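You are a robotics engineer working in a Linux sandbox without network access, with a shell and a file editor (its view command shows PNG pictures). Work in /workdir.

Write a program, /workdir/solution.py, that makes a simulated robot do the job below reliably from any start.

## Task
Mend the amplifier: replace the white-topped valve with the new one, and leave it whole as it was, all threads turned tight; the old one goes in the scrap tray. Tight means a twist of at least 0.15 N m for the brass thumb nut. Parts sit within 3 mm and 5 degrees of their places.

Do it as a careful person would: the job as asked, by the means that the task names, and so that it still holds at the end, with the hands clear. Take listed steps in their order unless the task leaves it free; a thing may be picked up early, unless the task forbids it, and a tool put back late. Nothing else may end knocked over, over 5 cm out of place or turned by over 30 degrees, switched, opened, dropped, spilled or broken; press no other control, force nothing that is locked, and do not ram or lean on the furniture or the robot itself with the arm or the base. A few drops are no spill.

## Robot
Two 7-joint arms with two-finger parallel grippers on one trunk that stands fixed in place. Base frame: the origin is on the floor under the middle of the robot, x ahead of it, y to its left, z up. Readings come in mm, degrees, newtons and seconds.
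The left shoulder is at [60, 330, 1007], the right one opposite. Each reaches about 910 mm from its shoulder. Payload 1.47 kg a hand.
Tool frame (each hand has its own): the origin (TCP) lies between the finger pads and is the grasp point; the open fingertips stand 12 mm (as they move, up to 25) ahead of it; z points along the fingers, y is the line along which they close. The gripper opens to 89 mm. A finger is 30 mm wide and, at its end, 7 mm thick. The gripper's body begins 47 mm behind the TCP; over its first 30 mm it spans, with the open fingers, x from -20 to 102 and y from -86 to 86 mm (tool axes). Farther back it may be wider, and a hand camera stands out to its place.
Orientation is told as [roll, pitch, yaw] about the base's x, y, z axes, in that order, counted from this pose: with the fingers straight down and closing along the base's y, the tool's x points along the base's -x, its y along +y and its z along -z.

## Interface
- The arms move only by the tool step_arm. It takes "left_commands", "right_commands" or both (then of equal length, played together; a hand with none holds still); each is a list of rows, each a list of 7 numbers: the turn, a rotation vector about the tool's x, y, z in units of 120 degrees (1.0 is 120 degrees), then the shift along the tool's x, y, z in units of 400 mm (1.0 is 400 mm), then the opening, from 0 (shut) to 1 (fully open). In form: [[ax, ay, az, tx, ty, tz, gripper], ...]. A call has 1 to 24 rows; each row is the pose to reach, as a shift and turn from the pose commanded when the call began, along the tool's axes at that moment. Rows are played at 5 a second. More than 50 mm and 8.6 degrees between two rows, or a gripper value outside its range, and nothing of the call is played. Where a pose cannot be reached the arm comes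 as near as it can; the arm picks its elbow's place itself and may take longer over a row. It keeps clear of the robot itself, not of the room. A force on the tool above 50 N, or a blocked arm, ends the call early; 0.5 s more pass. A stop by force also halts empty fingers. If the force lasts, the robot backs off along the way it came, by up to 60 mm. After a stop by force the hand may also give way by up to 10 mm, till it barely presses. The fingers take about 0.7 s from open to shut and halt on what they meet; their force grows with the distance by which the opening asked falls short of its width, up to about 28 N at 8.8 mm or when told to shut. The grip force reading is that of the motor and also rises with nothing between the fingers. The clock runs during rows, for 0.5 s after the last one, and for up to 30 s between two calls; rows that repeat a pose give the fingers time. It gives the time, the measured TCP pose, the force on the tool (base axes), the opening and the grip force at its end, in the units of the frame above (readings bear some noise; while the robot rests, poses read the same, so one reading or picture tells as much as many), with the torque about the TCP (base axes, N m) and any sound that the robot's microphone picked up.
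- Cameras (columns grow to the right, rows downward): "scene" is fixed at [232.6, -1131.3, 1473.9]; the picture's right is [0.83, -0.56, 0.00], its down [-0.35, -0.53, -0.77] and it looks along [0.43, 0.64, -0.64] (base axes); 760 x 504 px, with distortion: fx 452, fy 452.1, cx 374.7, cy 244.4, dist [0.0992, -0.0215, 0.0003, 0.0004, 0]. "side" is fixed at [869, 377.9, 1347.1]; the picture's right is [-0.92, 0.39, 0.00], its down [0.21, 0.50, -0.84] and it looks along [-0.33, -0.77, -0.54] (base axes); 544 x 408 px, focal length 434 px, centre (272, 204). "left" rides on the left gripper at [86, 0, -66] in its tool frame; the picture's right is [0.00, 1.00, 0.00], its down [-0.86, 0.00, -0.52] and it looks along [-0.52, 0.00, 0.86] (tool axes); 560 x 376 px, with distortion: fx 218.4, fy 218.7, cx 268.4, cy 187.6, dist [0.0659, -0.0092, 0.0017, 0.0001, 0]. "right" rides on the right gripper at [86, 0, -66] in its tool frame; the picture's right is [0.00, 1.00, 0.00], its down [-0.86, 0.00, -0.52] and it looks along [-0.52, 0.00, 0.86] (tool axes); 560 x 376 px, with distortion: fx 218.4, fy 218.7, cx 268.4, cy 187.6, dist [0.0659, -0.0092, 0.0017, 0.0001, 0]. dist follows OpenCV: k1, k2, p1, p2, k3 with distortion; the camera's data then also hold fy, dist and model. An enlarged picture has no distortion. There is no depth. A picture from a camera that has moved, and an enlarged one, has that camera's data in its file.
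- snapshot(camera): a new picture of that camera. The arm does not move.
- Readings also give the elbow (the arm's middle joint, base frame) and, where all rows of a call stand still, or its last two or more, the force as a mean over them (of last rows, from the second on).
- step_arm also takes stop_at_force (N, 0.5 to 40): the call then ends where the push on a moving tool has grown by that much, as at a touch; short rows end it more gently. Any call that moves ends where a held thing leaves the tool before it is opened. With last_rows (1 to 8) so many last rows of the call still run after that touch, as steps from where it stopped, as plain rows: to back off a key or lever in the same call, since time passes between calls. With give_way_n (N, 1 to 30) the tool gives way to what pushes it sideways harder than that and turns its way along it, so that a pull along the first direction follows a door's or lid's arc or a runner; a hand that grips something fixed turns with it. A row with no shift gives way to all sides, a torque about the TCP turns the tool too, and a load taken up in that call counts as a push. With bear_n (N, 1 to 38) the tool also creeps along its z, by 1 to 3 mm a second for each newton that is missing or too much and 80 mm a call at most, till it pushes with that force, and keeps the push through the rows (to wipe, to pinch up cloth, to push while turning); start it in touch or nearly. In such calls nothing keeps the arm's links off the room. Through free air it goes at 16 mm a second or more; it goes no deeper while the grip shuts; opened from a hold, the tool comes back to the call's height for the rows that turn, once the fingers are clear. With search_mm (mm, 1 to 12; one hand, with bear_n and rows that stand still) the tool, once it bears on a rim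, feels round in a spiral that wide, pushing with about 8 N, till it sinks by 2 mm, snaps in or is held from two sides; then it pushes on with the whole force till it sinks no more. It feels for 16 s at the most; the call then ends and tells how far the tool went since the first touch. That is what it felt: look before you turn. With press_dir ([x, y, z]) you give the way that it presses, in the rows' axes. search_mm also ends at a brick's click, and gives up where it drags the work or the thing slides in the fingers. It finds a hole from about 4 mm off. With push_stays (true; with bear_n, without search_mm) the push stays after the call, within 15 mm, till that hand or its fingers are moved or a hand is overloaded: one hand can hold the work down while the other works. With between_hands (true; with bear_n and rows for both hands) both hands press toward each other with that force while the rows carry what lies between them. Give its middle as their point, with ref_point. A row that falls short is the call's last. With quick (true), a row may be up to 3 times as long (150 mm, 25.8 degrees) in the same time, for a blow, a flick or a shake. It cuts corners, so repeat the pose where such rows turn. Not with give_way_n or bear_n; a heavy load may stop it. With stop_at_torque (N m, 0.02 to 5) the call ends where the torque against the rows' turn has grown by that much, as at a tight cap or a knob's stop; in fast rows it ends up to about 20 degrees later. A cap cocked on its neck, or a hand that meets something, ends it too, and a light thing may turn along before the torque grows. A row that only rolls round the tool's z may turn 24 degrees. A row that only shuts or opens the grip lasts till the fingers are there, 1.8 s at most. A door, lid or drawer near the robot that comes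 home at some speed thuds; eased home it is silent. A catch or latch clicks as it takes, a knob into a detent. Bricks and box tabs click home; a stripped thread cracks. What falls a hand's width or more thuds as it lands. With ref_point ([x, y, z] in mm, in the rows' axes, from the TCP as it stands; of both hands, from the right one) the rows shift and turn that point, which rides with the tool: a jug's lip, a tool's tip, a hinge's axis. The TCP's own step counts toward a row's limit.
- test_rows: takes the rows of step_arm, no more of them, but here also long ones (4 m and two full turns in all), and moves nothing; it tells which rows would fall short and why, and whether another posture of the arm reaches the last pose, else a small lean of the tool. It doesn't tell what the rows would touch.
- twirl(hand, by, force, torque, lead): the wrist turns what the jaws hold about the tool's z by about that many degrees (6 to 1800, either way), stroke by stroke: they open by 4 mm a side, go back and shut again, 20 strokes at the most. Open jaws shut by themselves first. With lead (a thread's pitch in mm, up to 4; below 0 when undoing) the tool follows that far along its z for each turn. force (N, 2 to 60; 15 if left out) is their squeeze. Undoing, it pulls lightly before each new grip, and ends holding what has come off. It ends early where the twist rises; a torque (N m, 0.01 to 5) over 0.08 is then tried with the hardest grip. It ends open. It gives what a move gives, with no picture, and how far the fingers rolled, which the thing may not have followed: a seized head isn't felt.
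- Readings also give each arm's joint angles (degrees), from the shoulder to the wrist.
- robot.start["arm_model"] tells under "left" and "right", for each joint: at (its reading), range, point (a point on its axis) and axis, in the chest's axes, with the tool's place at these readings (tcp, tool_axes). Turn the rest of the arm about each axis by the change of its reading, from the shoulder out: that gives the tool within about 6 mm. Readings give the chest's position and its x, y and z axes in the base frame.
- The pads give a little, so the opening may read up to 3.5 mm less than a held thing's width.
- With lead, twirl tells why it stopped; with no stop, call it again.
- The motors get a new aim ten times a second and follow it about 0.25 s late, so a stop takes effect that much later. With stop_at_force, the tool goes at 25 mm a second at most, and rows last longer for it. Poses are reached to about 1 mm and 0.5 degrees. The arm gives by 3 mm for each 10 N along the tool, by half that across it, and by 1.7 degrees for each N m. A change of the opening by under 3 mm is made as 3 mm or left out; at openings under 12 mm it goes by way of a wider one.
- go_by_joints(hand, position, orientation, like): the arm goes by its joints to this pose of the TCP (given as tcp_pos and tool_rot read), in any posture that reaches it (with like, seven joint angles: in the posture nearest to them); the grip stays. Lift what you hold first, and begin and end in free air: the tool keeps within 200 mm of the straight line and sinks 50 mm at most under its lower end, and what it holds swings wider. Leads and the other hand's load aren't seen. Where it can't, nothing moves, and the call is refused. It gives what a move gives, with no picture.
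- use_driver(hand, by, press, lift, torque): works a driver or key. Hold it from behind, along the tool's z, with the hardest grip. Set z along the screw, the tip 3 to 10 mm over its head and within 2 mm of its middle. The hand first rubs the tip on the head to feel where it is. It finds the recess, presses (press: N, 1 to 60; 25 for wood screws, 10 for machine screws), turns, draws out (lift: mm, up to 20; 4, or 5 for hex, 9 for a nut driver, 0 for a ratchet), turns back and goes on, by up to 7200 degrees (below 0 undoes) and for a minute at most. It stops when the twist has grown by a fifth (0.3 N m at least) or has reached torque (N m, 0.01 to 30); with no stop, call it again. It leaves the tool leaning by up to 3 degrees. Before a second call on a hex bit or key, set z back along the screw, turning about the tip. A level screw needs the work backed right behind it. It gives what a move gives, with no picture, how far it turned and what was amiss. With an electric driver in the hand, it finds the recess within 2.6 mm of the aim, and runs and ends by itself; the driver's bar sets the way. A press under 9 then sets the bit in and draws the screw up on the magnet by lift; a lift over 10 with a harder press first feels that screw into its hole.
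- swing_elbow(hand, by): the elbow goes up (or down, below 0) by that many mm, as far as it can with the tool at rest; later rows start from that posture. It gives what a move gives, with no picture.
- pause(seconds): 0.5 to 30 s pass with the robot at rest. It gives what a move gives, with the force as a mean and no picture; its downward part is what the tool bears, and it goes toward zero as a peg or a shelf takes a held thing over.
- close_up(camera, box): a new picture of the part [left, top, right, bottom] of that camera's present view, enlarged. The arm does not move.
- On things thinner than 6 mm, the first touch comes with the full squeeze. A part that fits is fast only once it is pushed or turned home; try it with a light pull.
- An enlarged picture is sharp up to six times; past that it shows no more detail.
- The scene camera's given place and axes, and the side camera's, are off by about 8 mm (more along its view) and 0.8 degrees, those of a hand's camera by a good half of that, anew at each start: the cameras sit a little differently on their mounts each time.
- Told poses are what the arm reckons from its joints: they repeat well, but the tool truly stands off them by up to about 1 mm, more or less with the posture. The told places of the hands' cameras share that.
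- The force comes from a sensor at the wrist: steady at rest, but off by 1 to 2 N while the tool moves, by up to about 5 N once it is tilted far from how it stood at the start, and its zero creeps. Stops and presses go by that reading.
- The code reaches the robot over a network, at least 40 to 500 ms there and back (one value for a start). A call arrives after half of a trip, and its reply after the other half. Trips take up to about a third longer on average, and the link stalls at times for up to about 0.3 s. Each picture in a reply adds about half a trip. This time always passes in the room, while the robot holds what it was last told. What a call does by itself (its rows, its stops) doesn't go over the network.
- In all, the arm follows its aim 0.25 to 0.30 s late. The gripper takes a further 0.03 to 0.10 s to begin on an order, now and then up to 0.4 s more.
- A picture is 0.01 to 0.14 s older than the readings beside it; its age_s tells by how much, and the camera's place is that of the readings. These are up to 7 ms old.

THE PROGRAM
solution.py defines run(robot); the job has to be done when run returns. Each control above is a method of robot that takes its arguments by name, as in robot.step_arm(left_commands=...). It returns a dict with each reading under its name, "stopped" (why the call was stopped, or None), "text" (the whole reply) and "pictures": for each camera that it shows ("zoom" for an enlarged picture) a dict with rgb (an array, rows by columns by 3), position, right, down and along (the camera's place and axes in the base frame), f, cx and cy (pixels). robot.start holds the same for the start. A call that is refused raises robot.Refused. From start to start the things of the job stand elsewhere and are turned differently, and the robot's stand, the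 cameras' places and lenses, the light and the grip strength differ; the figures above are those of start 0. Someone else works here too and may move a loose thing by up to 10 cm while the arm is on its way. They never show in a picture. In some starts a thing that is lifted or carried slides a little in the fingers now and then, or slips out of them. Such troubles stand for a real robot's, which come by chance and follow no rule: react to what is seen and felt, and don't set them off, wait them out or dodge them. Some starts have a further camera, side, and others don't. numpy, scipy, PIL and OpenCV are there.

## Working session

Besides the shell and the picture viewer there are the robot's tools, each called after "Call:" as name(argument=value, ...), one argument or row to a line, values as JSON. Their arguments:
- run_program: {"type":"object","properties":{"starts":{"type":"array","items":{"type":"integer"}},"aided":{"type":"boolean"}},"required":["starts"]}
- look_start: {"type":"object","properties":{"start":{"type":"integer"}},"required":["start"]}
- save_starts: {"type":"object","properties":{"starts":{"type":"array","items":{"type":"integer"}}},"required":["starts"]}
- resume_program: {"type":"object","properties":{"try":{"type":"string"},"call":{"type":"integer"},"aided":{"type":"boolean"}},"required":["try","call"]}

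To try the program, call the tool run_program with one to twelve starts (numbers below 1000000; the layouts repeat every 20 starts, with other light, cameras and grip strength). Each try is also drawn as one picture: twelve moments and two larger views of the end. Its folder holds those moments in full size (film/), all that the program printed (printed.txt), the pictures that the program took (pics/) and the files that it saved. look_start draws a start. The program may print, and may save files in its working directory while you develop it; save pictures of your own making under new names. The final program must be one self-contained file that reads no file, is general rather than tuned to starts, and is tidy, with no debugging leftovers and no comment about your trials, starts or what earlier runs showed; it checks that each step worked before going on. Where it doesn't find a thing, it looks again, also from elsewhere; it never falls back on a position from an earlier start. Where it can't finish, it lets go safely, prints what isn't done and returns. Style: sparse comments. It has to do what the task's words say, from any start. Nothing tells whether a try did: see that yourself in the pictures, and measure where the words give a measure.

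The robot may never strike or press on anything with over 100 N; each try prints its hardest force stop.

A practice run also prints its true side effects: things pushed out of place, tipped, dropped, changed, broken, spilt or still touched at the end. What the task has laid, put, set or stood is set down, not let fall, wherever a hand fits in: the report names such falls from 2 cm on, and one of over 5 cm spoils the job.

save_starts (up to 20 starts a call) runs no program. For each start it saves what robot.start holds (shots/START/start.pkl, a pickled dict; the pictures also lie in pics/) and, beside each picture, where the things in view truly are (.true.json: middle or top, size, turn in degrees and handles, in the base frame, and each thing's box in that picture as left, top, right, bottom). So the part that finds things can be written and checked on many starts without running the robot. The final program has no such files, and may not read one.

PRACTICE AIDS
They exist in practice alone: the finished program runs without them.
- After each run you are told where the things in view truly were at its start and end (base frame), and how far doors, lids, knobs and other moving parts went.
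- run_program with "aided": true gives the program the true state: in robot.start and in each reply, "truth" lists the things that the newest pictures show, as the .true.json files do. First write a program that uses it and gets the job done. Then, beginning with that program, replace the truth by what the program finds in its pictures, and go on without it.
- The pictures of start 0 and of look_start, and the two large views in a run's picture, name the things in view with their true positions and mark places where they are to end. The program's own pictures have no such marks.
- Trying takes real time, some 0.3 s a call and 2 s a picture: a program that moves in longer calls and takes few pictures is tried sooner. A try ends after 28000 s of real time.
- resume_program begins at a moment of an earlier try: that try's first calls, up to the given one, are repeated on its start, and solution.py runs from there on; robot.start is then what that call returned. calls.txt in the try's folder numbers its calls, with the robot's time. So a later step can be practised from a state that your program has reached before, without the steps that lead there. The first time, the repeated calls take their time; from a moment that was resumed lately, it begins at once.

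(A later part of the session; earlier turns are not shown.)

```bash
cd /workdir; cat src/60_workshop.py
```

```text
# ---------------------------------------------------------------- finding, taking and setting down

Route = collections.namedtuple("Route", "cost hand place grip goal")
AWKWARD = 14


class Workshop:
    def __init__(self, robot):
        self.robot, self.working = robot, None
        self.hands = [Hand(robot, name, self.obstacles) for name in ("left", "right")]
        self.amp, self.leaflet = Amplifier("amplifier"), Leaflet("leaflet")
        self.tray, self.holder, self.bar = Tray("scrap tray"), Holder("valve holder"), Bar("bar")
        self.nuts = [Nut("first nut"), Nut("second nut")]
        self.old, self.kept, self.new = Valve("old valve"), Valve("sound valve"), Valve("new valve")
        self.socket = Socket("socket")
        self.things = [self.amp, self.leaflet, self.tray, self.holder, self.socket, self.bar, *self.nuts,
                       self.old, self.kept, self.new]
        owners = {hand.name: hand for hand in self.hands}
        self.views = [View(picture, owners.get(camera)) for camera, picture in robot.start["pictures"].items()]
        self.fixed = [camera for camera in robot.start["pictures"] if camera not in owners]

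    def obstacles(self, hand=None, but=None):
        prisms = [prism for thing in self.things if thing is not but and thing.offset is not None
                  and thing.parent not in self.hands for prism in thing.prisms()]
        return prisms + [(*pos(other.pose)[:2], 0, 0, 0, 115, 2000) for other in self.hands if hand not in (None, other)]

    def use(self, hand):
        if hand is not self.working:
            self.hands[hand is self.hands[0]].park()
            self.working = hand
        if not hand.calibrated:
            self.calibrate(hand)

    def hand_for(self, point):
        free = [hand for hand in self.hands if not hand.held] or self.hands
        return min(free, key=lambda h: np.linalg.norm(point - h.chain.shoulder) - 130 * h.calibrated)

    def calibrate(self, hand):
        """Finds how the hand's camera sits, and the amplifier with it, from four sides."""
        amp, views, traces = self.amp, [], []
        hand.set_jaws(JAWS)
        point = apply(amp.pose, [[0, 0, 110]])[0]
        for side in (-120, -40, 40, 120):
            if hand.face(point, 230, 25, azimuth(point - hand.chain.shoulder) + side):
                views.append(hand.snapshot())
        if len(views) < 3:
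            raise Setback(f"the {hand.name} hand gets no view of the amplifier")
        rough = amp.pose if amp.sure else seek(views, amp.patches, amp.turns, around(point, 200), 3)[0]
        for view in views:
            fits = [locate(view, amp.outline, up(z) @ rough, (20, 20, 0, 0, 0, 7)) for z in (-5, 5)]
            T = refine(view, amp.outline, max(fits, key=lambda fit: fit[1])[0], (5, 5, 8, 0, 0, 2), (3, 2, 1.2))[0]
            traces.append(Trace(view, amp.outline, T))
            traces[-1].match(T, 1)

        def place(p):
            hand.camera = CAMERA @ shift(p[:3]) @ turn(p[3:6])
            return rough @ flat(p[6], p[7], 0, p[8])

        p, spread = np.zeros(9), np.array([3, 3, 6, .4, .4, .4, 20, 20, 5])
        for noise in (8, 4, 2, 1, .4):
            p = solve_pose(traces, place, p, spread, noise)
        for reach in (1.5, 1):
            traces = [Trace(view, amp.outline, place(p)) for view in views]
            for trace in traces:
                trace.match(place(p), reach)
            p = solve_pose(traces, place, p, spread, .4)
        T = place(p)
        if sorted(trace.support(T) for trace in traces)[-3] < amp.least_support:
            amp.put(rough)
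            amp.sure = False
            raise Setback("the amplifier was not recognised")
        if not amp.sure or gap(T, amp.pose) > 3:
            amp.put(T)
        hand.calibrated = amp.sure = True
        self.views += views

    def confirm(self, thing, view, reach=7):
        pose, support = thing.fit(view, reach)
        thing.sure = support > thing.least_support
        if thing.sure:
            thing.put(pose, thing.parent)
        return thing.sure

    def inspect(self, hand, thing, reach=7):
        return self.confirm(thing, hand.close_up(thing.extent(reach + 8)), reach)

    def find(self, thing):
        """Looks for a thing round its last place, then from other sides and farther off."""
        last = pos(thing.pose) * [1, 1, 0] + BENCH * Z
        for distance, tilt, bearing, radius in ((260, 0, 0, 170), (330, 25, 180, 260), (400, 25, 90, 400), (400, 25, -90, 900)):
            hand = self.hand_for(last)
            self.use(hand)
            if not hand.face(last, distance, tilt, bearing + azimuth(last - hand.chain.shoulder)):
                continue
            views = [hand.snapshot()]
            self.views += views
            if radius > 500:
                views += [View(self.robot.snapshot(camera=camera)["pictures"][camera]) for camera in self.fixed]
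            avoid = [prism for other in self.things if other is not thing and other.offset is not None
                     and other.parent not in self.hands and thing.shuns(other) for prism in other.prisms()]
            for _ in range(2):
                spot, score = seek(views, thing.patches, thing.turns, around(last, radius), 3 if radius < 300 else 5, avoid)
                if score < .3:
                    break
                if self.identify(thing, spot):
                    return
                avoid.append((*pos(spot)[:2], 0, 0, 0, 40, BENCH))
        thing.put(shift(last) @ thing.resting)
        raise Setback(f"the {thing.name} was not found")

    def identify(self, thing, spot):
        thing.put(spot @ thing.resting)
        self.new.propped = clearance(placed(self.new.pose, self.new.balls * [1, 1, 1, 0]) * [1, 1, 0, 1], self.holder.prisms()) < 22
        hand = self.hand_for(pos(spot))
        self.use(hand)
        if not hand.face(pos(thing.pose), thing.viewing, 0):
            return False
        view = hand.close_up(thing.extent(30))
        fits = []
        for guess in thing.guesses(spot):
            thing.put(guess)
            fits.append(thing.fit(view, 14))
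        thing.put(max(fits, key=lambda fit: fit[1])[0])
        return self.confirm(thing, view, 3)

    def spots(self, thing, count=30):
        """Free places on the bench, well in from its edge, and what each costs."""
        xs, ys = np.arange(-200, 1200, 10.), np.arange(-1200, 1200, 10.)
        x, y = np.meshgrid(xs, ys, indexing="ij")
        bare = (overhead(self.views, "bench", x, y, BENCH) > .45).astype(np.uint8)
        _, labels, stats, _ = cv2.connectedComponentsWithStats(cv2.morphologyEx(bare, cv2.MORPH_OPEN, np.ones((4, 4))))
        top = np.zeros_like(bare)
        cv2.fillConvexPoly(top, cv2.convexHull(cv2.findNonZero(np.uint8(labels == stats[1:, 4].argmax() + 1))), 1)
        inland, empty = (10 * cv2.distanceTransform(mask, cv2.DIST_L2, 5) for mask in (top, bare))
        near = (empty > 25) & (np.min([np.hypot(x - h.chain.shoulder[0], y - h.chain.shoulder[1]) for h in self.hands], 0) < 740)
        near[::2], near[:, ::2] = False, False
        T = flat(x[near][:, None], y[near][:, None], BENCH, thing.headings)
        balls = placed(T @ thing.resting, thing.balls * [1, 1, 0, 1])
        cells = (balls[..., 1::-1] - [ys[0], xs[0]]) / 10
        edge, blank = ((sample(distances, cells) - balls[..., 3]).min(-1) for distances in (inland, empty))
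        room, berth = (clearance(balls * [1, 1, 0, 1], prisms) for prisms in (self.obstacles(but=thing), self.holder.prisms()))
        cost = gap(T, thing.pose) / 100 + np.where((edge > 25) & (blank > 12) & (room > 22), 0, np.inf)
        for distance, wanted in ((edge, 120), (room, 70), (berth, 90)):
            cost += 9 * (1 - np.minimum(distance / wanted, 1)) ** 2
        chosen = []
        for i in np.argsort(cost.min(1)):
            if len(chosen) < count and cost[i].min() < np.inf and all(gap(T[i, 0], T[j, 0]) > 35 for j in chosen):
                chosen.append(i)
        fine = np.isfinite(cost[chosen])
        if not fine.any():
            raise Setback(f"there is no room on the bench for the {thing.name}")
        return T[chosen][fine], cost[chosen][fine]

    def routes(self, thing, places, goals, costs, grips=None, hands=None):
        """For each of the places, the cheapest way to take a thing there and bring it to one of the goals."""
        prisms, best = self.obstacles(but=thing), [Route(np.inf, *[None] * 4)] * len(places)
        held = thing.parent in self.hands and places is thing.IN_HAND
        poses, extra = (inv(thing.offset)[None], np.zeros(1)) if held else grips or thing.grips()
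        for hand in hands or self.hands:
            if held and hand is not thing.parent:
                continue
            take = np.zeros((1, 1)) if held else hand.access(places[:, None] @ poses, thing.gape, prisms)
            usable = np.flatnonzero(np.isfinite(take).any(0))
            if len(usable):
                give = hand.access(goals[:, None] @ poses[usable], thing.gape, prisms) + np.reshape(costs, (-1, 1))
                total = take[:, usable] + give.min(0) + extra[usable] + (hand is not self.working) + 2 * (not hand.calibrated)
                for i, k in enumerate(total.argmin(1)):
                    if total[i, k] < best[i].cost:
                        best[i] = Route(total[i, k], hand, places[i], poses[usable[k]], goals[give[:, k].argmin()])
        return best

    def route(self, thing, goals, costs=0, grips=None, hands=None):
        places = thing.IN_HAND if thing.parent in self.hands else thing.places()
        return min(self.routes(thing, places, goals, costs, grips, hands), key=lambda route: route.cost)

    def take(self, thing, route):
        """Looks from just behind the grip, then takes hold."""
        hand = route.hand
        self.use(hand)
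        thing.put(route.place, thing.parent)
        hand.travel(back(thing.pose @ route.grip, HOVER))
        hand.set_jaws(thing.gape)
        if not self.inspect(hand, thing):
            raise Setback(f"the {thing.name} is no longer in its place")
        if thing.parent is self.amp:
            thing.home[:2, 3] = thing.offset[:2, 3]
        T = thing.pose @ route.grip
        if hand.rate(T[None], thing.gape, self.obstacles(but=thing))[0] == np.inf:
            raise Setback(f"the {thing.name} needs another grip")
        if not (hand.glide(back(T, HOVER - 5)) and hand.glide(T, stop_at_force=6)):
            thing.sure = False
            raise Setback(f"the fingers met something beside the {thing.name}")
        hand.set_jaws(0)
        if abs(hand.opening - thing.width) > 3.5:
            thing.sure = False
            hand.set_jaws(thing.gape)
            raise Setback(f"the fingers missed the {thing.name}")

    def lift(self, hand, thing, height=HOVER):
        thing.put(thing.pose, hand)
        hand.held, thing.offset[1, 3] = thing, 0
        hand.line(up(height) @ hand.aim, step=15)
        self.check_hold(hand)

    def check_hold(self, hand):
        if hand.stopped or abs(hand.opening - hand.held.width) > 5:
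            raise Setback(f"the {hand.held.name} was not carried safely")

    def fetch(self, thing, goals, costs=0, grips=None, hands=None):
        """Gets a thing into a grip that suits one of the goals, if need be by way of another place."""
        for _ in range(4):
            if not thing.sure:
                self.find(thing)
            route = self.route(thing, goals, costs, grips, hands)
            if route.cost - np.min(costs) > AWKWARD and self.relay(thing, route, goals, costs, grips, hands):
                continue
            if route.hand is None:
                break
            if not route.hand.held:
                self.take(thing, route)
                self.lift(route.hand, thing)
            return route.hand, route.goal
        raise Setback(f"no hand can bring the {thing.name} where it belongs")

    def relay(self, thing, direct, *task):
        """Sets a thing down where it can be taken better, if there is such a place."""
        spots, costs = self.spots(thing, 12)
        onward = np.array([route.cost for route in self.routes(thing, spots @ thing.resting, *task)])
        fine = onward < direct.cost - 4
        if not fine.any():
            return False
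        route = self.route(thing, *thing.layings(spots[fine], costs[fine] + onward[fine]))
        if route.hand is None:
            return False
        if not route.hand.held:
            self.take(thing, route)
            self.lift(route.hand, thing)
        self.lay(route.hand, route.goal)
        return True

    def carry(self, hand, goal, height=HOVER):
        hand.travel(up(height) @ goal @ inv(hand.held.offset))
        self.check_hold(hand)

    def aim_at(self, hand, target, goal):
        """Carries near a goal, and corrects it by a fresh look at the thing it belongs to and at the load."""
        thing, place = hand.held, inv(target.pose) @ goal
        hand.overlook(up(HOVER) @ goal @ inv(thing.offset), target.extent(0))
        self.check_hold(hand)
        view = hand.close_up(np.vstack([target.extent(12), thing.extent(8)]))
        if not self.confirm(target, view):
            raise Setback(f"the {target.name} is no longer in its place")
        offset, support = thing.fit_held(view, (2, .5, .7, 0, 1, 0))
        if support > .5 and target is self.socket:
            thing.offset = offset
        self.carry(hand, target.pose @ place)
        return target.pose @ place

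    def let_go(self, hand, pose, parent=None):
        thing, hand.held = hand.held, None
        thing.put(pose, parent)
        hand.set_jaws(thing.gape)
        hand.glide(back(hand.pose, HOVER), step=15)

    def lay(self, hand, goal, parent=None):
        """Lowers what the hand holds until it touches, and lets go."""
        thing = hand.held
        self.carry(hand, goal)
        T = goal @ inv(thing.offset)
        if hand.glide(up(16) @ T, step=15):
            hand.line(up(-8) @ T, step=4, stop_at_force=3)
        if abs(hand.opening - thing.width) > 5 or gap(hand.pose, T) > 14:
            raise Setback(f"the {thing.name} did not come down on its place")
        self.let_go(hand, thing.settled(goal), parent)

    def seat(self, hand, goal, entry, slack, search):
        """Lowers what the hand holds over the last stretch, feeling round if it lands on a rim."""
        T = goal @ inv(hand.held.offset)
        if hand.glide(up(entry + 10) @ T, step=10) and hand.play([hand.aim]):
            hand.glide(up(-4) @ T, step=4, stop_at_force=4)
        if slack < pos(hand.pose)[2] - pos(T)[2] < entry + 5:
            hand.play([hand.aim] * 2, bear_n=6, search_mm=search, press_dir=(-hand.aim[2, :3]).tolist())
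        if abs(hand.opening - hand.held.width) > 5 or pos(hand.pose)[2] - pos(T)[2] > slack:
            raise Setback(f"the {hand.held.name} did not go into its place")
```

```bash
cd /workdir; cat src/70_repair.py src/90_main.py; cat dev/rec.py dev/main.py dev/logs.py dev/sb.sh dev/ed.py dev/build.sh
```

```text
# ---------------------------------------------------------------- the repair

PITCH, THREAD = 1.0, 6.3
TIGHT, FIRM = .22, .28


class Repair(Workshop):
    def survey(self):
        for thing in (self.amp, self.leaflet, self.tray, self.holder, self.new):
            avoid = [prism for other in self.things if other.offset is not None and thing.shuns(other) for prism in other.prisms()]
            thing.put(seek(self.views, thing.patches, thing.turns, avoid=avoid)[0] @ thing.resting)
        self.bar.mount(self.amp, flat(40, 0, 150))
        for nut, y in zip(self.nuts, (82, -82)):
            nut.mount(self.amp, flat(40, y, 150))
        hand = self.hand_for(pos(self.bar.pose))
        self.use(hand)
        sockets = sorted((flat(40, y, 100) for y in (-36, 36)), key=self.whiteness)
        for valve, socket in zip((self.kept, self.old), sockets):
            valve.mount(self.amp, socket)
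        self.socket.mount(self.amp, sockets[1])

    def whiteness(self, socket):
        top = apply(self.amp.pose @ socket, ring(3, 48, circle(45)))
        return np.mean([np.log(np.median(sample(view.smooth(.8), view.pixels(top))) + 9) for view in self.views[-4:]])

    def strokes(self, nut):
        """The hand, grip and range of turns with which a nut on its stud is best worked."""
        prisms, seat, options = self.obstacles(but=nut), self.amp.pose @ nut.home, []
        spins = np.arange(0, 720, 4.)
        for hand in self.hands:
            for pose, extra in zip(*nut.grips()):
                cost = hand.access(seat @ about(Z, spins) @ pose, nut.gape, prisms)
                for fine, run in itertools.groupby(range(len(spins)), lambda i: cost[i] < np.inf):
                    run = list(run)[:80]
                    if fine and len(run) > 8:
                        total = 200 / len(run) + extra + np.mean(cost[run]) + 2 * (not hand.calibrated)
                        options.append((total, hand, pose, spins[run[1]], spins[run[-2]]))
        if not options:
            raise Setback(f"no hand can turn the {nut.name}")
        return min(options, key=lambda option: option[0])[1:]

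    def twist(self, hand, nut, pose, start, end, rise=0., jaws=None, **options):
        """Turns the hand about the stud, from one angle to another."""
        count = int(abs(end - start) / (23.5 if slant(pose @ DOWN) < .01 else 8)) + 1
        shares = np.linspace(0, 1, count + 1)
        centre = self.amp.pose @ nut.home @ up(nut.height)
        return hand.play(centre @ up(rise * shares) @ about(Z, start + shares * (end - start)) @ pose, jaws, **options)

    def regrip(self, hand, nut, pose, start, end):
        self.twist(hand, nut, pose, start, start, jaws=nut.gape)
        hand.true_aim()
        self.twist(hand, nut, pose, start, end)
        hand.set_jaws(0)
        if hand.stopped or abs(hand.opening - nut.width) > 3.5:
            raise Setback(f"the fingers missed the {nut.name}")

    def holds_fast(self, hand, height):
        """Tries with a light pull whether the thing in the fingers is fixed."""
        return not hand.line(up(height) @ hand.aim, step=2, stop_at_force=4)

    def unscrew(self, nut):
        if nut.parent is self.amp:
            hand, pose, low, high = self.strokes(nut)
            self.take(nut, Route(0, hand, self.amp.pose @ nut.home @ up(nut.height) @ about(Z, low), pose, None))
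            turned_by = 0
            while True:
                rise = min(PITCH * (high - low) / 360, THREAD - nut.height)
                self.twist(hand, nut, pose, low, high, rise)
                nut.height += rise
                turned_by += high - low
                if nut.height > THREAD - 1 and not self.holds_fast(hand, 8):
                    break
                if turned_by > 3600:
                    raise Setback(f"the {nut.name} does not come off")
                self.regrip(hand, nut, pose, high, low)
            nut.put(hand.pose @ inv(pose))
            self.lift(hand, nut, HOVER - 15)
        self.store(nut)

    def store(self, thing):
        if thing.parent is not None:
            self.lay(*self.fetch(thing, *thing.layings(*self.spots(thing))))

    def scrap(self):
        if not self.tray.sure:
            self.find(self.tray)
        beds, costs = self.tray.beds()
        hand, goal = self.fetch(self.old, *self.old.layings(self.tray.pose @ beds, costs))
        self.lay(hand, self.aim_at(hand, self.tray, goal), self.tray)

    def stand(self):
        valve, holder = self.new, self.holder
        if not valve.keyed and valve.parent is not holder:
            for thing in (holder, valve):
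                if not thing.sure:
                    self.find(thing)
            self.into_holder(*self.fetch(valve, holder.pose @ flat(0, 0, 59.75, circle(10))))

    def into_holder(self, hand, goal):
        goal = self.aim_at(hand, self.holder, goal)
        self.seat(hand, goal, 13, 4, 4)
        self.let_go(hand, goal, self.holder)

    def read_stripe(self):
        valve = self.new
        hand = self.hand_for(pos(valve.pose))
        self.use(hand)
        point = apply(valve.pose, [[0, 0, -5]])[0]
        outward = azimuth(point - hand.chain.shoulder)
        for side in (-120, -60, 0, 60, 120, 180):
            if hand.face(point, 165, 40, outward + side):
                view = hand.close_up(valve.extent(12))
                if not self.confirm(valve, view):
                    raise Setback("the new valve does not stand in the holder")
                angle = valve.stripe(view)
                if angle is not None:
                    valve.put(valve.pose @ about(Z, angle), self.holder)
                    valve.keyed = True
                    return
        raise Setback("the stripe on the new valve was not seen")

    def plug_in(self):
        valve = self.new
        self.stand()
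        if not valve.keyed:
            self.read_stripe()
        goal = self.socket.pose
        if valve.parent is self.holder:
            turns = self.holder.pose @ flat(0, 0, 59.75, circle(15))
            direct = self.route(valve, goal[None])
            onward = np.array([route.cost for route in self.routes(valve, turns, goal[None], 0)])
            if direct.cost > onward.min() + 2.5:
                self.into_holder(*self.fetch(valve, turns, 3 * onward))
                self.read_stripe()
        hand, goal = self.fetch(valve, goal[None])
        goal = self.aim_at(hand, self.socket, goal)
        self.seat(hand, goal, 13, 7, 3)
        hand.line(up(-26) @ hand.aim, step=2, stop_at_force=27)
        if not self.holds_fast(hand, 8):
            raise Setback("the new valve did not snap into its socket")
        self.let_go(hand, goal, self.amp)
        self.inspect(hand, valve)

    def refit_bar(self):
        hand, goal = self.fetch(self.bar, (self.amp.pose @ self.bar.home)[None])
        goal = self.aim_at(hand, self.amp, goal)
        self.seat(hand, goal, 14, 2.5, 4)
        self.let_go(hand, goal, self.amp)

    def screw_on(self, nut):
        hand, pose, low, high = self.strokes(nut)
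        start = self.amp.pose @ nut.home @ about(Z, high)
        if nut.parent is not self.amp:
            nut.height = 6
            goal = start @ up(nut.height)
            self.fetch(nut, goal[None], 0, (pose[None], np.zeros(1)), [hand])
            goal = self.aim_at(hand, self.amp, goal)
            self.seat(hand, goal, 5, 2.5, 3)
            hand.held = None
            nut.put(goal, self.amp)
            nut.height -= 1
        else:
            self.take(nut, Route(0, hand, start @ up(nut.height), pose, None))
        for _ in range(int(3600 / (high - low)) + 1):
            fall = min(PITCH * (high - low) / 360, nut.height)
            ran = self.twist(hand, nut, pose, high, low, -fall, stop_at_torque=.2)
            nut.height -= fall
            angle = low if ran else low + (yaw_of(inv(start) @ hand.pose @ inv(pose)) + high - low + 10) % 360 - 10
            if not ran and self.tighten(hand, nut, pose, angle, low):
                break
            self.regrip(hand, nut, pose, angle, high)
        else:
            raise Setback(f"the {nut.name} does not get tight")
        nut.offset = nut.home
        hand.set_jaws(nut.gape)
        hand.glide(back(hand.pose, HOVER), step=15)

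    def tighten(self, hand, nut, pose, angle, low):
        most = 0
        for _ in range(12):
            most = max(most, hand.torque[2])
            if most > FIRM or angle - 3 < low:
                break
            self.twist(hand, nut, pose, angle, angle - 3)
            angle -= 3
        return most > TIGHT

    def recover(self):
        """After a setback: notes what has been lost, and draws the hand back into free air."""
        hand = self.working
        if hand is None:
            return
        hand.aim = hand.pose
        thing = hand.held
        if thing and abs(hand.opening - thing.width) > 5:
            thing.put(shift(pos(thing.pose) * [1, 1, 0] + BENCH * Z) @ thing.resting)
            hand.held, thing.sure = None, False
        if not hand.held:
            hand.set_jaws(min(max(hand.opening + 12, 34), JAWS))
        goal = up(30) @ hand.pose if hand.held else back(hand.pose, 30)
        if np.isfinite(hand.chain.solve(goal[None])[1][0]):
            hand.glide(goal, step=15)

    def attempt(self, step, tries=5):
        for remaining in reversed(range(tries)):
            try:
                return step()
            except (Setback, self.robot.Refused) as setback:
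                print(f"Setback: {setback}")
                self.recover()
                if not remaining:
                    raise Setback(setback) from None

    def steps(self):
        return ([("find the amplifier", self.survey)]
                + [(f"take off the {nut.name}", functools.partial(self.unscrew, nut)) for nut in self.nuts]
                + [("take off the bar", functools.partial(self.store, self.bar)),
                   ("put the old valve in the scrap tray", self.scrap),
                   ("plug in the new valve", self.plug_in),
                   ("put the bar back", self.refit_bar)]
                + [(f"tighten the {nut.name}", functools.partial(self.screw_on, nut)) for nut in self.nuts[::-1]]
                + [("move the hands clear", lambda: self.working.park())])


def run(robot):
    repair = Repair(robot)
    steps = repair.steps()
    for number, (_, step) in enumerate(steps):
        try:
            repair.attempt(step)
        except Setback:
            print("Not done:", "; ".join(name for name, _ in steps[number:]))
            return
    print("The amplifier is mended.")


import pickle, sys, traceback
np.set_printoptions(precision=2, suppress=True, linewidth=170)


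class Rec:
    """dev only: logs calls"""
    def __init__(s, robot):
        s.r, s.start, s.Refused = robot, robot.start, robot.Refused
        s.f = open('log.pkl', 'wb'); s.t = open('trace.txt', 'w'); s.n = 0; s.truth = robot.start.get('truth'); s.tag = ''
        s.dump('start', {}, robot.start)
    def dump(s, name, k, o):
        o = dict(o)
        o['pictures'] = {c: dict(p, rgb=cv2.imencode('.png', p['rgb'])[1]) for c, p in o.get('pictures', {}).items()}
        who = sys._getframe(2); st = []
        while who and len(st) < 8:
            st.append(who.f_code.co_name); who = who.f_back
        pickle.dump((s.n, name, k, o, st, s.tag), s.f); s.f.flush()
        h = k.get('hand') or k.get('camera') or ('left' if 'left_commands' in k else 'right')
        if h + '_tcp_pos' in o:
            g = lambda x: str(o[h + '_' + x]).replace(', ', ' ')
            ex = [l for l in o.get('text', '').split('\n') if l and not l.startswith(('left_', 'right_', 'chest', 'clock', 'truth', 'right joints', 'left joints', 'stops so far'))]
            print(s.n, '%.0f' % o['clock'], name[:5], h[0], '<'.join(x for x in st if x not in ('play', 'line', 'f', 'run', '<module>', 'guarded', 'attempt', '_run_code', '_run_module_as_main', 'detour', 'by_joints'))[:44], g('tcp_pos'), g('tool_rot'), 'F', g('contact_force'), 'T', g('wrist_torque'), 'o', g('opening'),
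                  {a[-6:]: b for a, b in k.items() if a not in ('press_dir', 'left_commands', 'right_commands', 'hand', 'position', 'orientation', 'like', 'camera', 'box')} or '', ' | '.join(ex).replace('the force on the tool changed by as much as was asked', 'force').split('; the commanded')[0][:160] if name not in ('snapshot', 'close_up') else '', file=s.t, flush=True)
    def note(s, *a): print('#', *a, file=s.t, flush=True)
    def __getattr__(s, name):
        def f(**k):
            s.n += 1
            try: o = getattr(s.r, name)(**k)
            except s.Refused as e:
                s.note('REFUSED', name, str(e)[:300]); raise
            if o.get('truth'): s.truth = o['truth']
            s.dump(name, k, o); return o
        return f

NAMES = {'amplifier': 'valve power amplifier', 'scrap tray': 'scrap tray', 'valve holder': 'valve holder', 'bar': 'retaining bar', 'first nut': 'brass thumb nut', 'second nut': 'brass thumb nut', 'old valve': 'white-topped valve', 'new valve': 'valve'}
MID = {'amplifier': 81, 'scrap tray': 15, 'valve holder': 12, 'bar': -6, 'first nut': 6.5, 'second nut': 6.5}


def err(R, t):
    c = [x for x in (R.truth or []) if x['name'] == NAMES.get(t.name)]
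    if not c or t.offset is None: return ''
    p = apply(t.pose, [[0, 0, MID.get(t.name, 0)]])[0]
    x = min(c, key=lambda x: np.linalg.norm(p - x['centre']))
    return 'err %s yaw %.1f/%s tilt %.1f/%s' % (np.round(p - x['centre'], 1), wrap(yaw_of(t.pose) + 90), x['yaw'], slant(t.pose), x['tilt'])


def run(robot):
    import time, copy
    R = Rec(robot)
    def hook(cls, name, after):
        f0 = getattr(cls, name)
        def f(*a, **k):
            t0 = time.process_time(); r = f0(*a, **k); after(r, time.process_time() - t0, *a); return r
        setattr(cls, name, f)
    def onfit(r, dt, t, v, reach):
        o, p = t.offset, t.parent; t0 = t.pose; t.put(r[0], p)
        R.note('fit', t.name, 'reach', reach, 'sup %.2f' % r[1], 'moved', np.round(pos(r[0]) - pos(t0), 1), err(R, t), '%.1fs' % dt); t.offset = o
        R.dump('fit', {}, dict(thing=t.name, prior=t0, pose=r[0], sup=r[1], reach=reach, camera=v.hand.camera if v.hand else None))
    hook(Thing, 'fit', onfit)
    def onheld(r, dt, t, v, spread):
        o = t.offset; e0 = err(R, t); t.offset = r[0]; R.note('fit held', t.name, 'sup %.2f' % r[1], 'moved', np.round(pos(r[0]) - pos(o), 1), np.round(rotvec(r[0] @ inv(o)), 1), e0[:22], '->', err(R, t)); t.offset = o
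        R.dump('fit', {}, dict(thing=t.name, held=True, prior=o, pose=v.tool @ r[0], sup=r[1]))
    hook(Thing, 'fit_held', onheld)
    hook(Workshop, 'calibrate', lambda r, dt, w, h: (R.note('cal', h.name, pos(inv(CAMERA) @ h.camera), rotvec(inv(CAMERA) @ h.camera), err(R, w.amp), '%.1fs' % dt), R.dump('cal', {}, dict(hand=h.name, camera=h.camera, amp=w.amp.pose))))
    hook(Workshop, 'route', lambda r, dt, w, t, *a: R.note('route', t.name, '%.1f' % r.cost, r.hand and (r.hand.name, 'lean %.0f' % slant(r.grip @ DOWN), np.round(pos(r.grip)), 'goal', np.round(pos(r.goal)), 'tilt %.0f' % slant(r.goal)), '%.1fs' % dt))
    hook(Workshop, 'carry', lambda r, dt, w, h, *a: R.note('held', h.held.name, err(R, h.held)))
    hook(Workshop, 'let_go', lambda r, dt, w, h, *a: R.note('let go', *[(t.name, err(R, t)) for t in w.things if t.offset is not None and gap(t.pose, a[0]) < 1]))
    hook(Repair, 'strokes', lambda r, dt, w, n: R.note('strokes', r[0].name, 'lean %.0f' % slant(r[1] @ DOWN), r[2:], '%.1fs' % dt))
    hook(Valve, 'stripe', lambda r, dt, t, v: R.note('stripe', r, r is not None and wrap(yaw_of(t.pose) + r + 90), err(R, t)))
    repair = Repair(R)
    if 'RESUME' in globals(): RESUME(repair, R)
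    steps = repair.steps()[globals().get('FIRST', 0):globals().get('LAST', 99)]
    def save():
        st = dict(things={t.name: {k: (v.name if k == 'parent' and v is not None else v) for k, v in t.__dict__.items()} for t in repair.things},
                  hands={h.name: dict(camera=h.camera, calibrated=h.calibrated, offsets=h.offsets, jaws=h.jaws) for h in repair.hands})
        R.dump('state', {}, st)
    for number, (name, step) in enumerate(steps):
        R.note('=====', name); R.tag = name; save()
        def guarded():
            try: step()
            except Setback as e:
                R.note('SETBACK', e); raise
        try:
            repair.attempt(guarded, globals().get('TRIES', 5))
        except Setback:
            print('Not done from:', name); return
        except Exception:
            R.note(traceback.format_exc()); print('CRASH', name, traceback.format_exc()[-300:]); return
    print('done, calls', R.n)
import pickle,glob,cv2,numpy as np
def load(run,pics=True):
    d=sorted(glob.glob(f'/workdir/runs/{run}'))[0]; out=[]
    with open(d+'/log.pkl','rb') as f:
        while True:
            try: r=pickle.load(f)
            except Exception: break
            if pics:
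                for p in r[3]['pictures'].values(): p['rgb']=cv2.imdecode(p['rgb'],1)
            out.append(r)
    return out
class Fake:
    def __init__(s,L): s.camera=L.CAMERA; s.pose=None; s.opening=88.8; s.offsets=[]; s.calibrated=False; s.load=L.NOTHING
def views(run,L):
    """list of (n,view,cam,kind,stack,tag,truth)"""
    H={h:Fake(L) for h in('left','right')}; out=[]; truth=None
    for n,name,k,o,st,tag in load(run):
        for h in H:
            if h+'_tcp_pos' in o:
                T=L.shift(o[h+'_tcp_pos']); T[:3,:3]=L.Rotation.from_euler('xyz',o[h+'_tool_rot'],degrees=True).as_matrix()@L.DOWN[:3,:3]; H[h].pose=T; H[h].opening=o[h+'_opening']; H[h].name=h
        truth=o.get('truth') or truth
        for c,p in o['pictures'].items():
            cam=k.get('camera',c); v=L.View(p,H.get(cam)); v.n,v.cam,v.kind,v.stack,v.tag,v.truth=n,cam,c,st,tag,truth
            out.append(v)
    return out
def true(v,name): return [t for t in v.truth if t['name']==name]
def sheet(ims,cols,name='a'):
    h=max(i.shape[0] for i in ims); w=max(i.shape[1] for i in ims); out=np.zeros((h*-(-len(ims)//cols),w*cols,3),np.uint8)
    for i,im in enumerate(ims):
        if im.ndim==2: im=np.dstack([im]*3)
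        out[i//cols*h:i//cols*h+im.shape[0],i%cols*w:i%cols*w+im.shape[1]]=np.clip(im,0,255)
    cv2.imwrite(f'/workdir/dev/{name}.png',out[...,::-1])
def draw(v,L,outline,T,k=2,crop=None):
    t=L.Trace(v,outline,T); t.match(T,.8); im=cv2.resize(v.rgb,None,fx=k,fy=k,interpolation=cv2.INTER_CUBIC); uv=(t.pixels(T)+.5)*k-.5
    for p,w,m in zip(uv,t.weight,t.misses(T)): cv2.circle(im,tuple(np.round(p*8).astype(int)),9,(0,255,0) if w>.3 and abs(m)<.6 else (255,0,255),-1,cv2.LINE_AA,3)
    if crop:
        c=np.clip((uv.min(0)+uv.max(0))/2,np.array(crop)/2,np.array(im.shape[1::-1])-np.array(crop)/2).astype(int); im=im[max(c[1]-crop[1]//2,0):c[1]+crop[1]//2,max(c[0]-crop[0]//2,0):c[0]+crop[0]//2]
    return im

def start_views(s,L):
    import json
    d=pickle.load(open(f'/workdir/shots/{s}/start.pkl','rb')); out=[]; T={}
    for f in glob.glob(f'/workdir/shots/{s}/pics/*.true.json'):
        for t in json.load(open(f))['things']: T[(t['name'],tuple(t.get('centre',t.get('top'))))]=t
    for c,p in d['pictures'].items():
        h=None
        if c in('left','right'):
            h=Fake(L); h.pose=L.shift(d[c+'_tcp_pos']); h.pose[:3,:3]=L.Rotation.from_euler('xyz',d[c+'_tool_rot'],degrees=True).as_matrix()@L.DOWN[:3,:3]
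        v=L.View(p,h); v.cam=c; v.truth=list(T.values()); out.append(v)
    return out

def full(run,L):
    """views with calibrated cameras frozen, fits and states attached"""
    H={h:Fake(L) for h in('left','right')}; out=[]; truth=None; amp=None; fits=[]
    for n,name,k,o,st,tag in load(run):
        if name=='cal': H[o['hand']].camera=o['camera']; H[o['hand']].calibrated=True; amp=o['amp']
        if name=='fit' and out: out[-1].fits.append(o)
        if name=='state': state=o
        for h in H:
            if h+'_tcp_pos' in o:
                T=L.shift(o[h+'_tcp_pos']); T[:3,:3]=L.Rotation.from_euler('xyz',o[h+'_tool_rot'],degrees=True).as_matrix()@L.DOWN[:3,:3]; H[h].pose=T; H[h].opening=o[h+'_opening']; H[h].name=h
        truth=o.get('truth') or truth
        for c,p in o['pictures'].items():
            cam=k.get('camera',c); v=L.View(p,H.get(cam)); v.n,v.cam,v.kind,v.stack,v.tag,v.truth,v.amp,v.fits=n,cam,c,st,tag,truth,amp,[]
            v.tcp=H[cam].pose if cam in H else None
            out.append(v)
    return out
#!/bin/bash
# sb.sh run [before]: lines before each setback
for d in /workdir/runs/$1; do echo "=== $d"; grep -v "regrip\|twist<unscrew" $d/trace.txt | grep -B${2:-3} "SETBACK\|Traceback" | sed -E 's/ T \[[^]]*\]//' | cut -c1-${3:-210}; done
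import glob
def sub(key,a,b,n=1):
    f=glob.glob(f'/workdir/src/{key}*')[0] if '/' not in key else key
    s=open(f).read(); assert a in s,(f,a); open(f,'w').write(s.replace(a,b,n))
def cut(key,a,b,new):
    f=glob.glob(f'/workdir/src/{key}*')[0] if '/' not in key else key
    s=open(f).read(); i=s.index(a); j=s.index(b,i+1) if b else len(s); open(f,'w').write(s[:i]+new+s[j:])
#!/bin/bash
# build.sh [extra files]: concatenates src into solution.py
cd /workdir; cat src/[0-8]*.py > dev/lib.py; cat dev/lib.py ${@:-src/90_main.py} > solution.py; python -m py_compile solution.py
```

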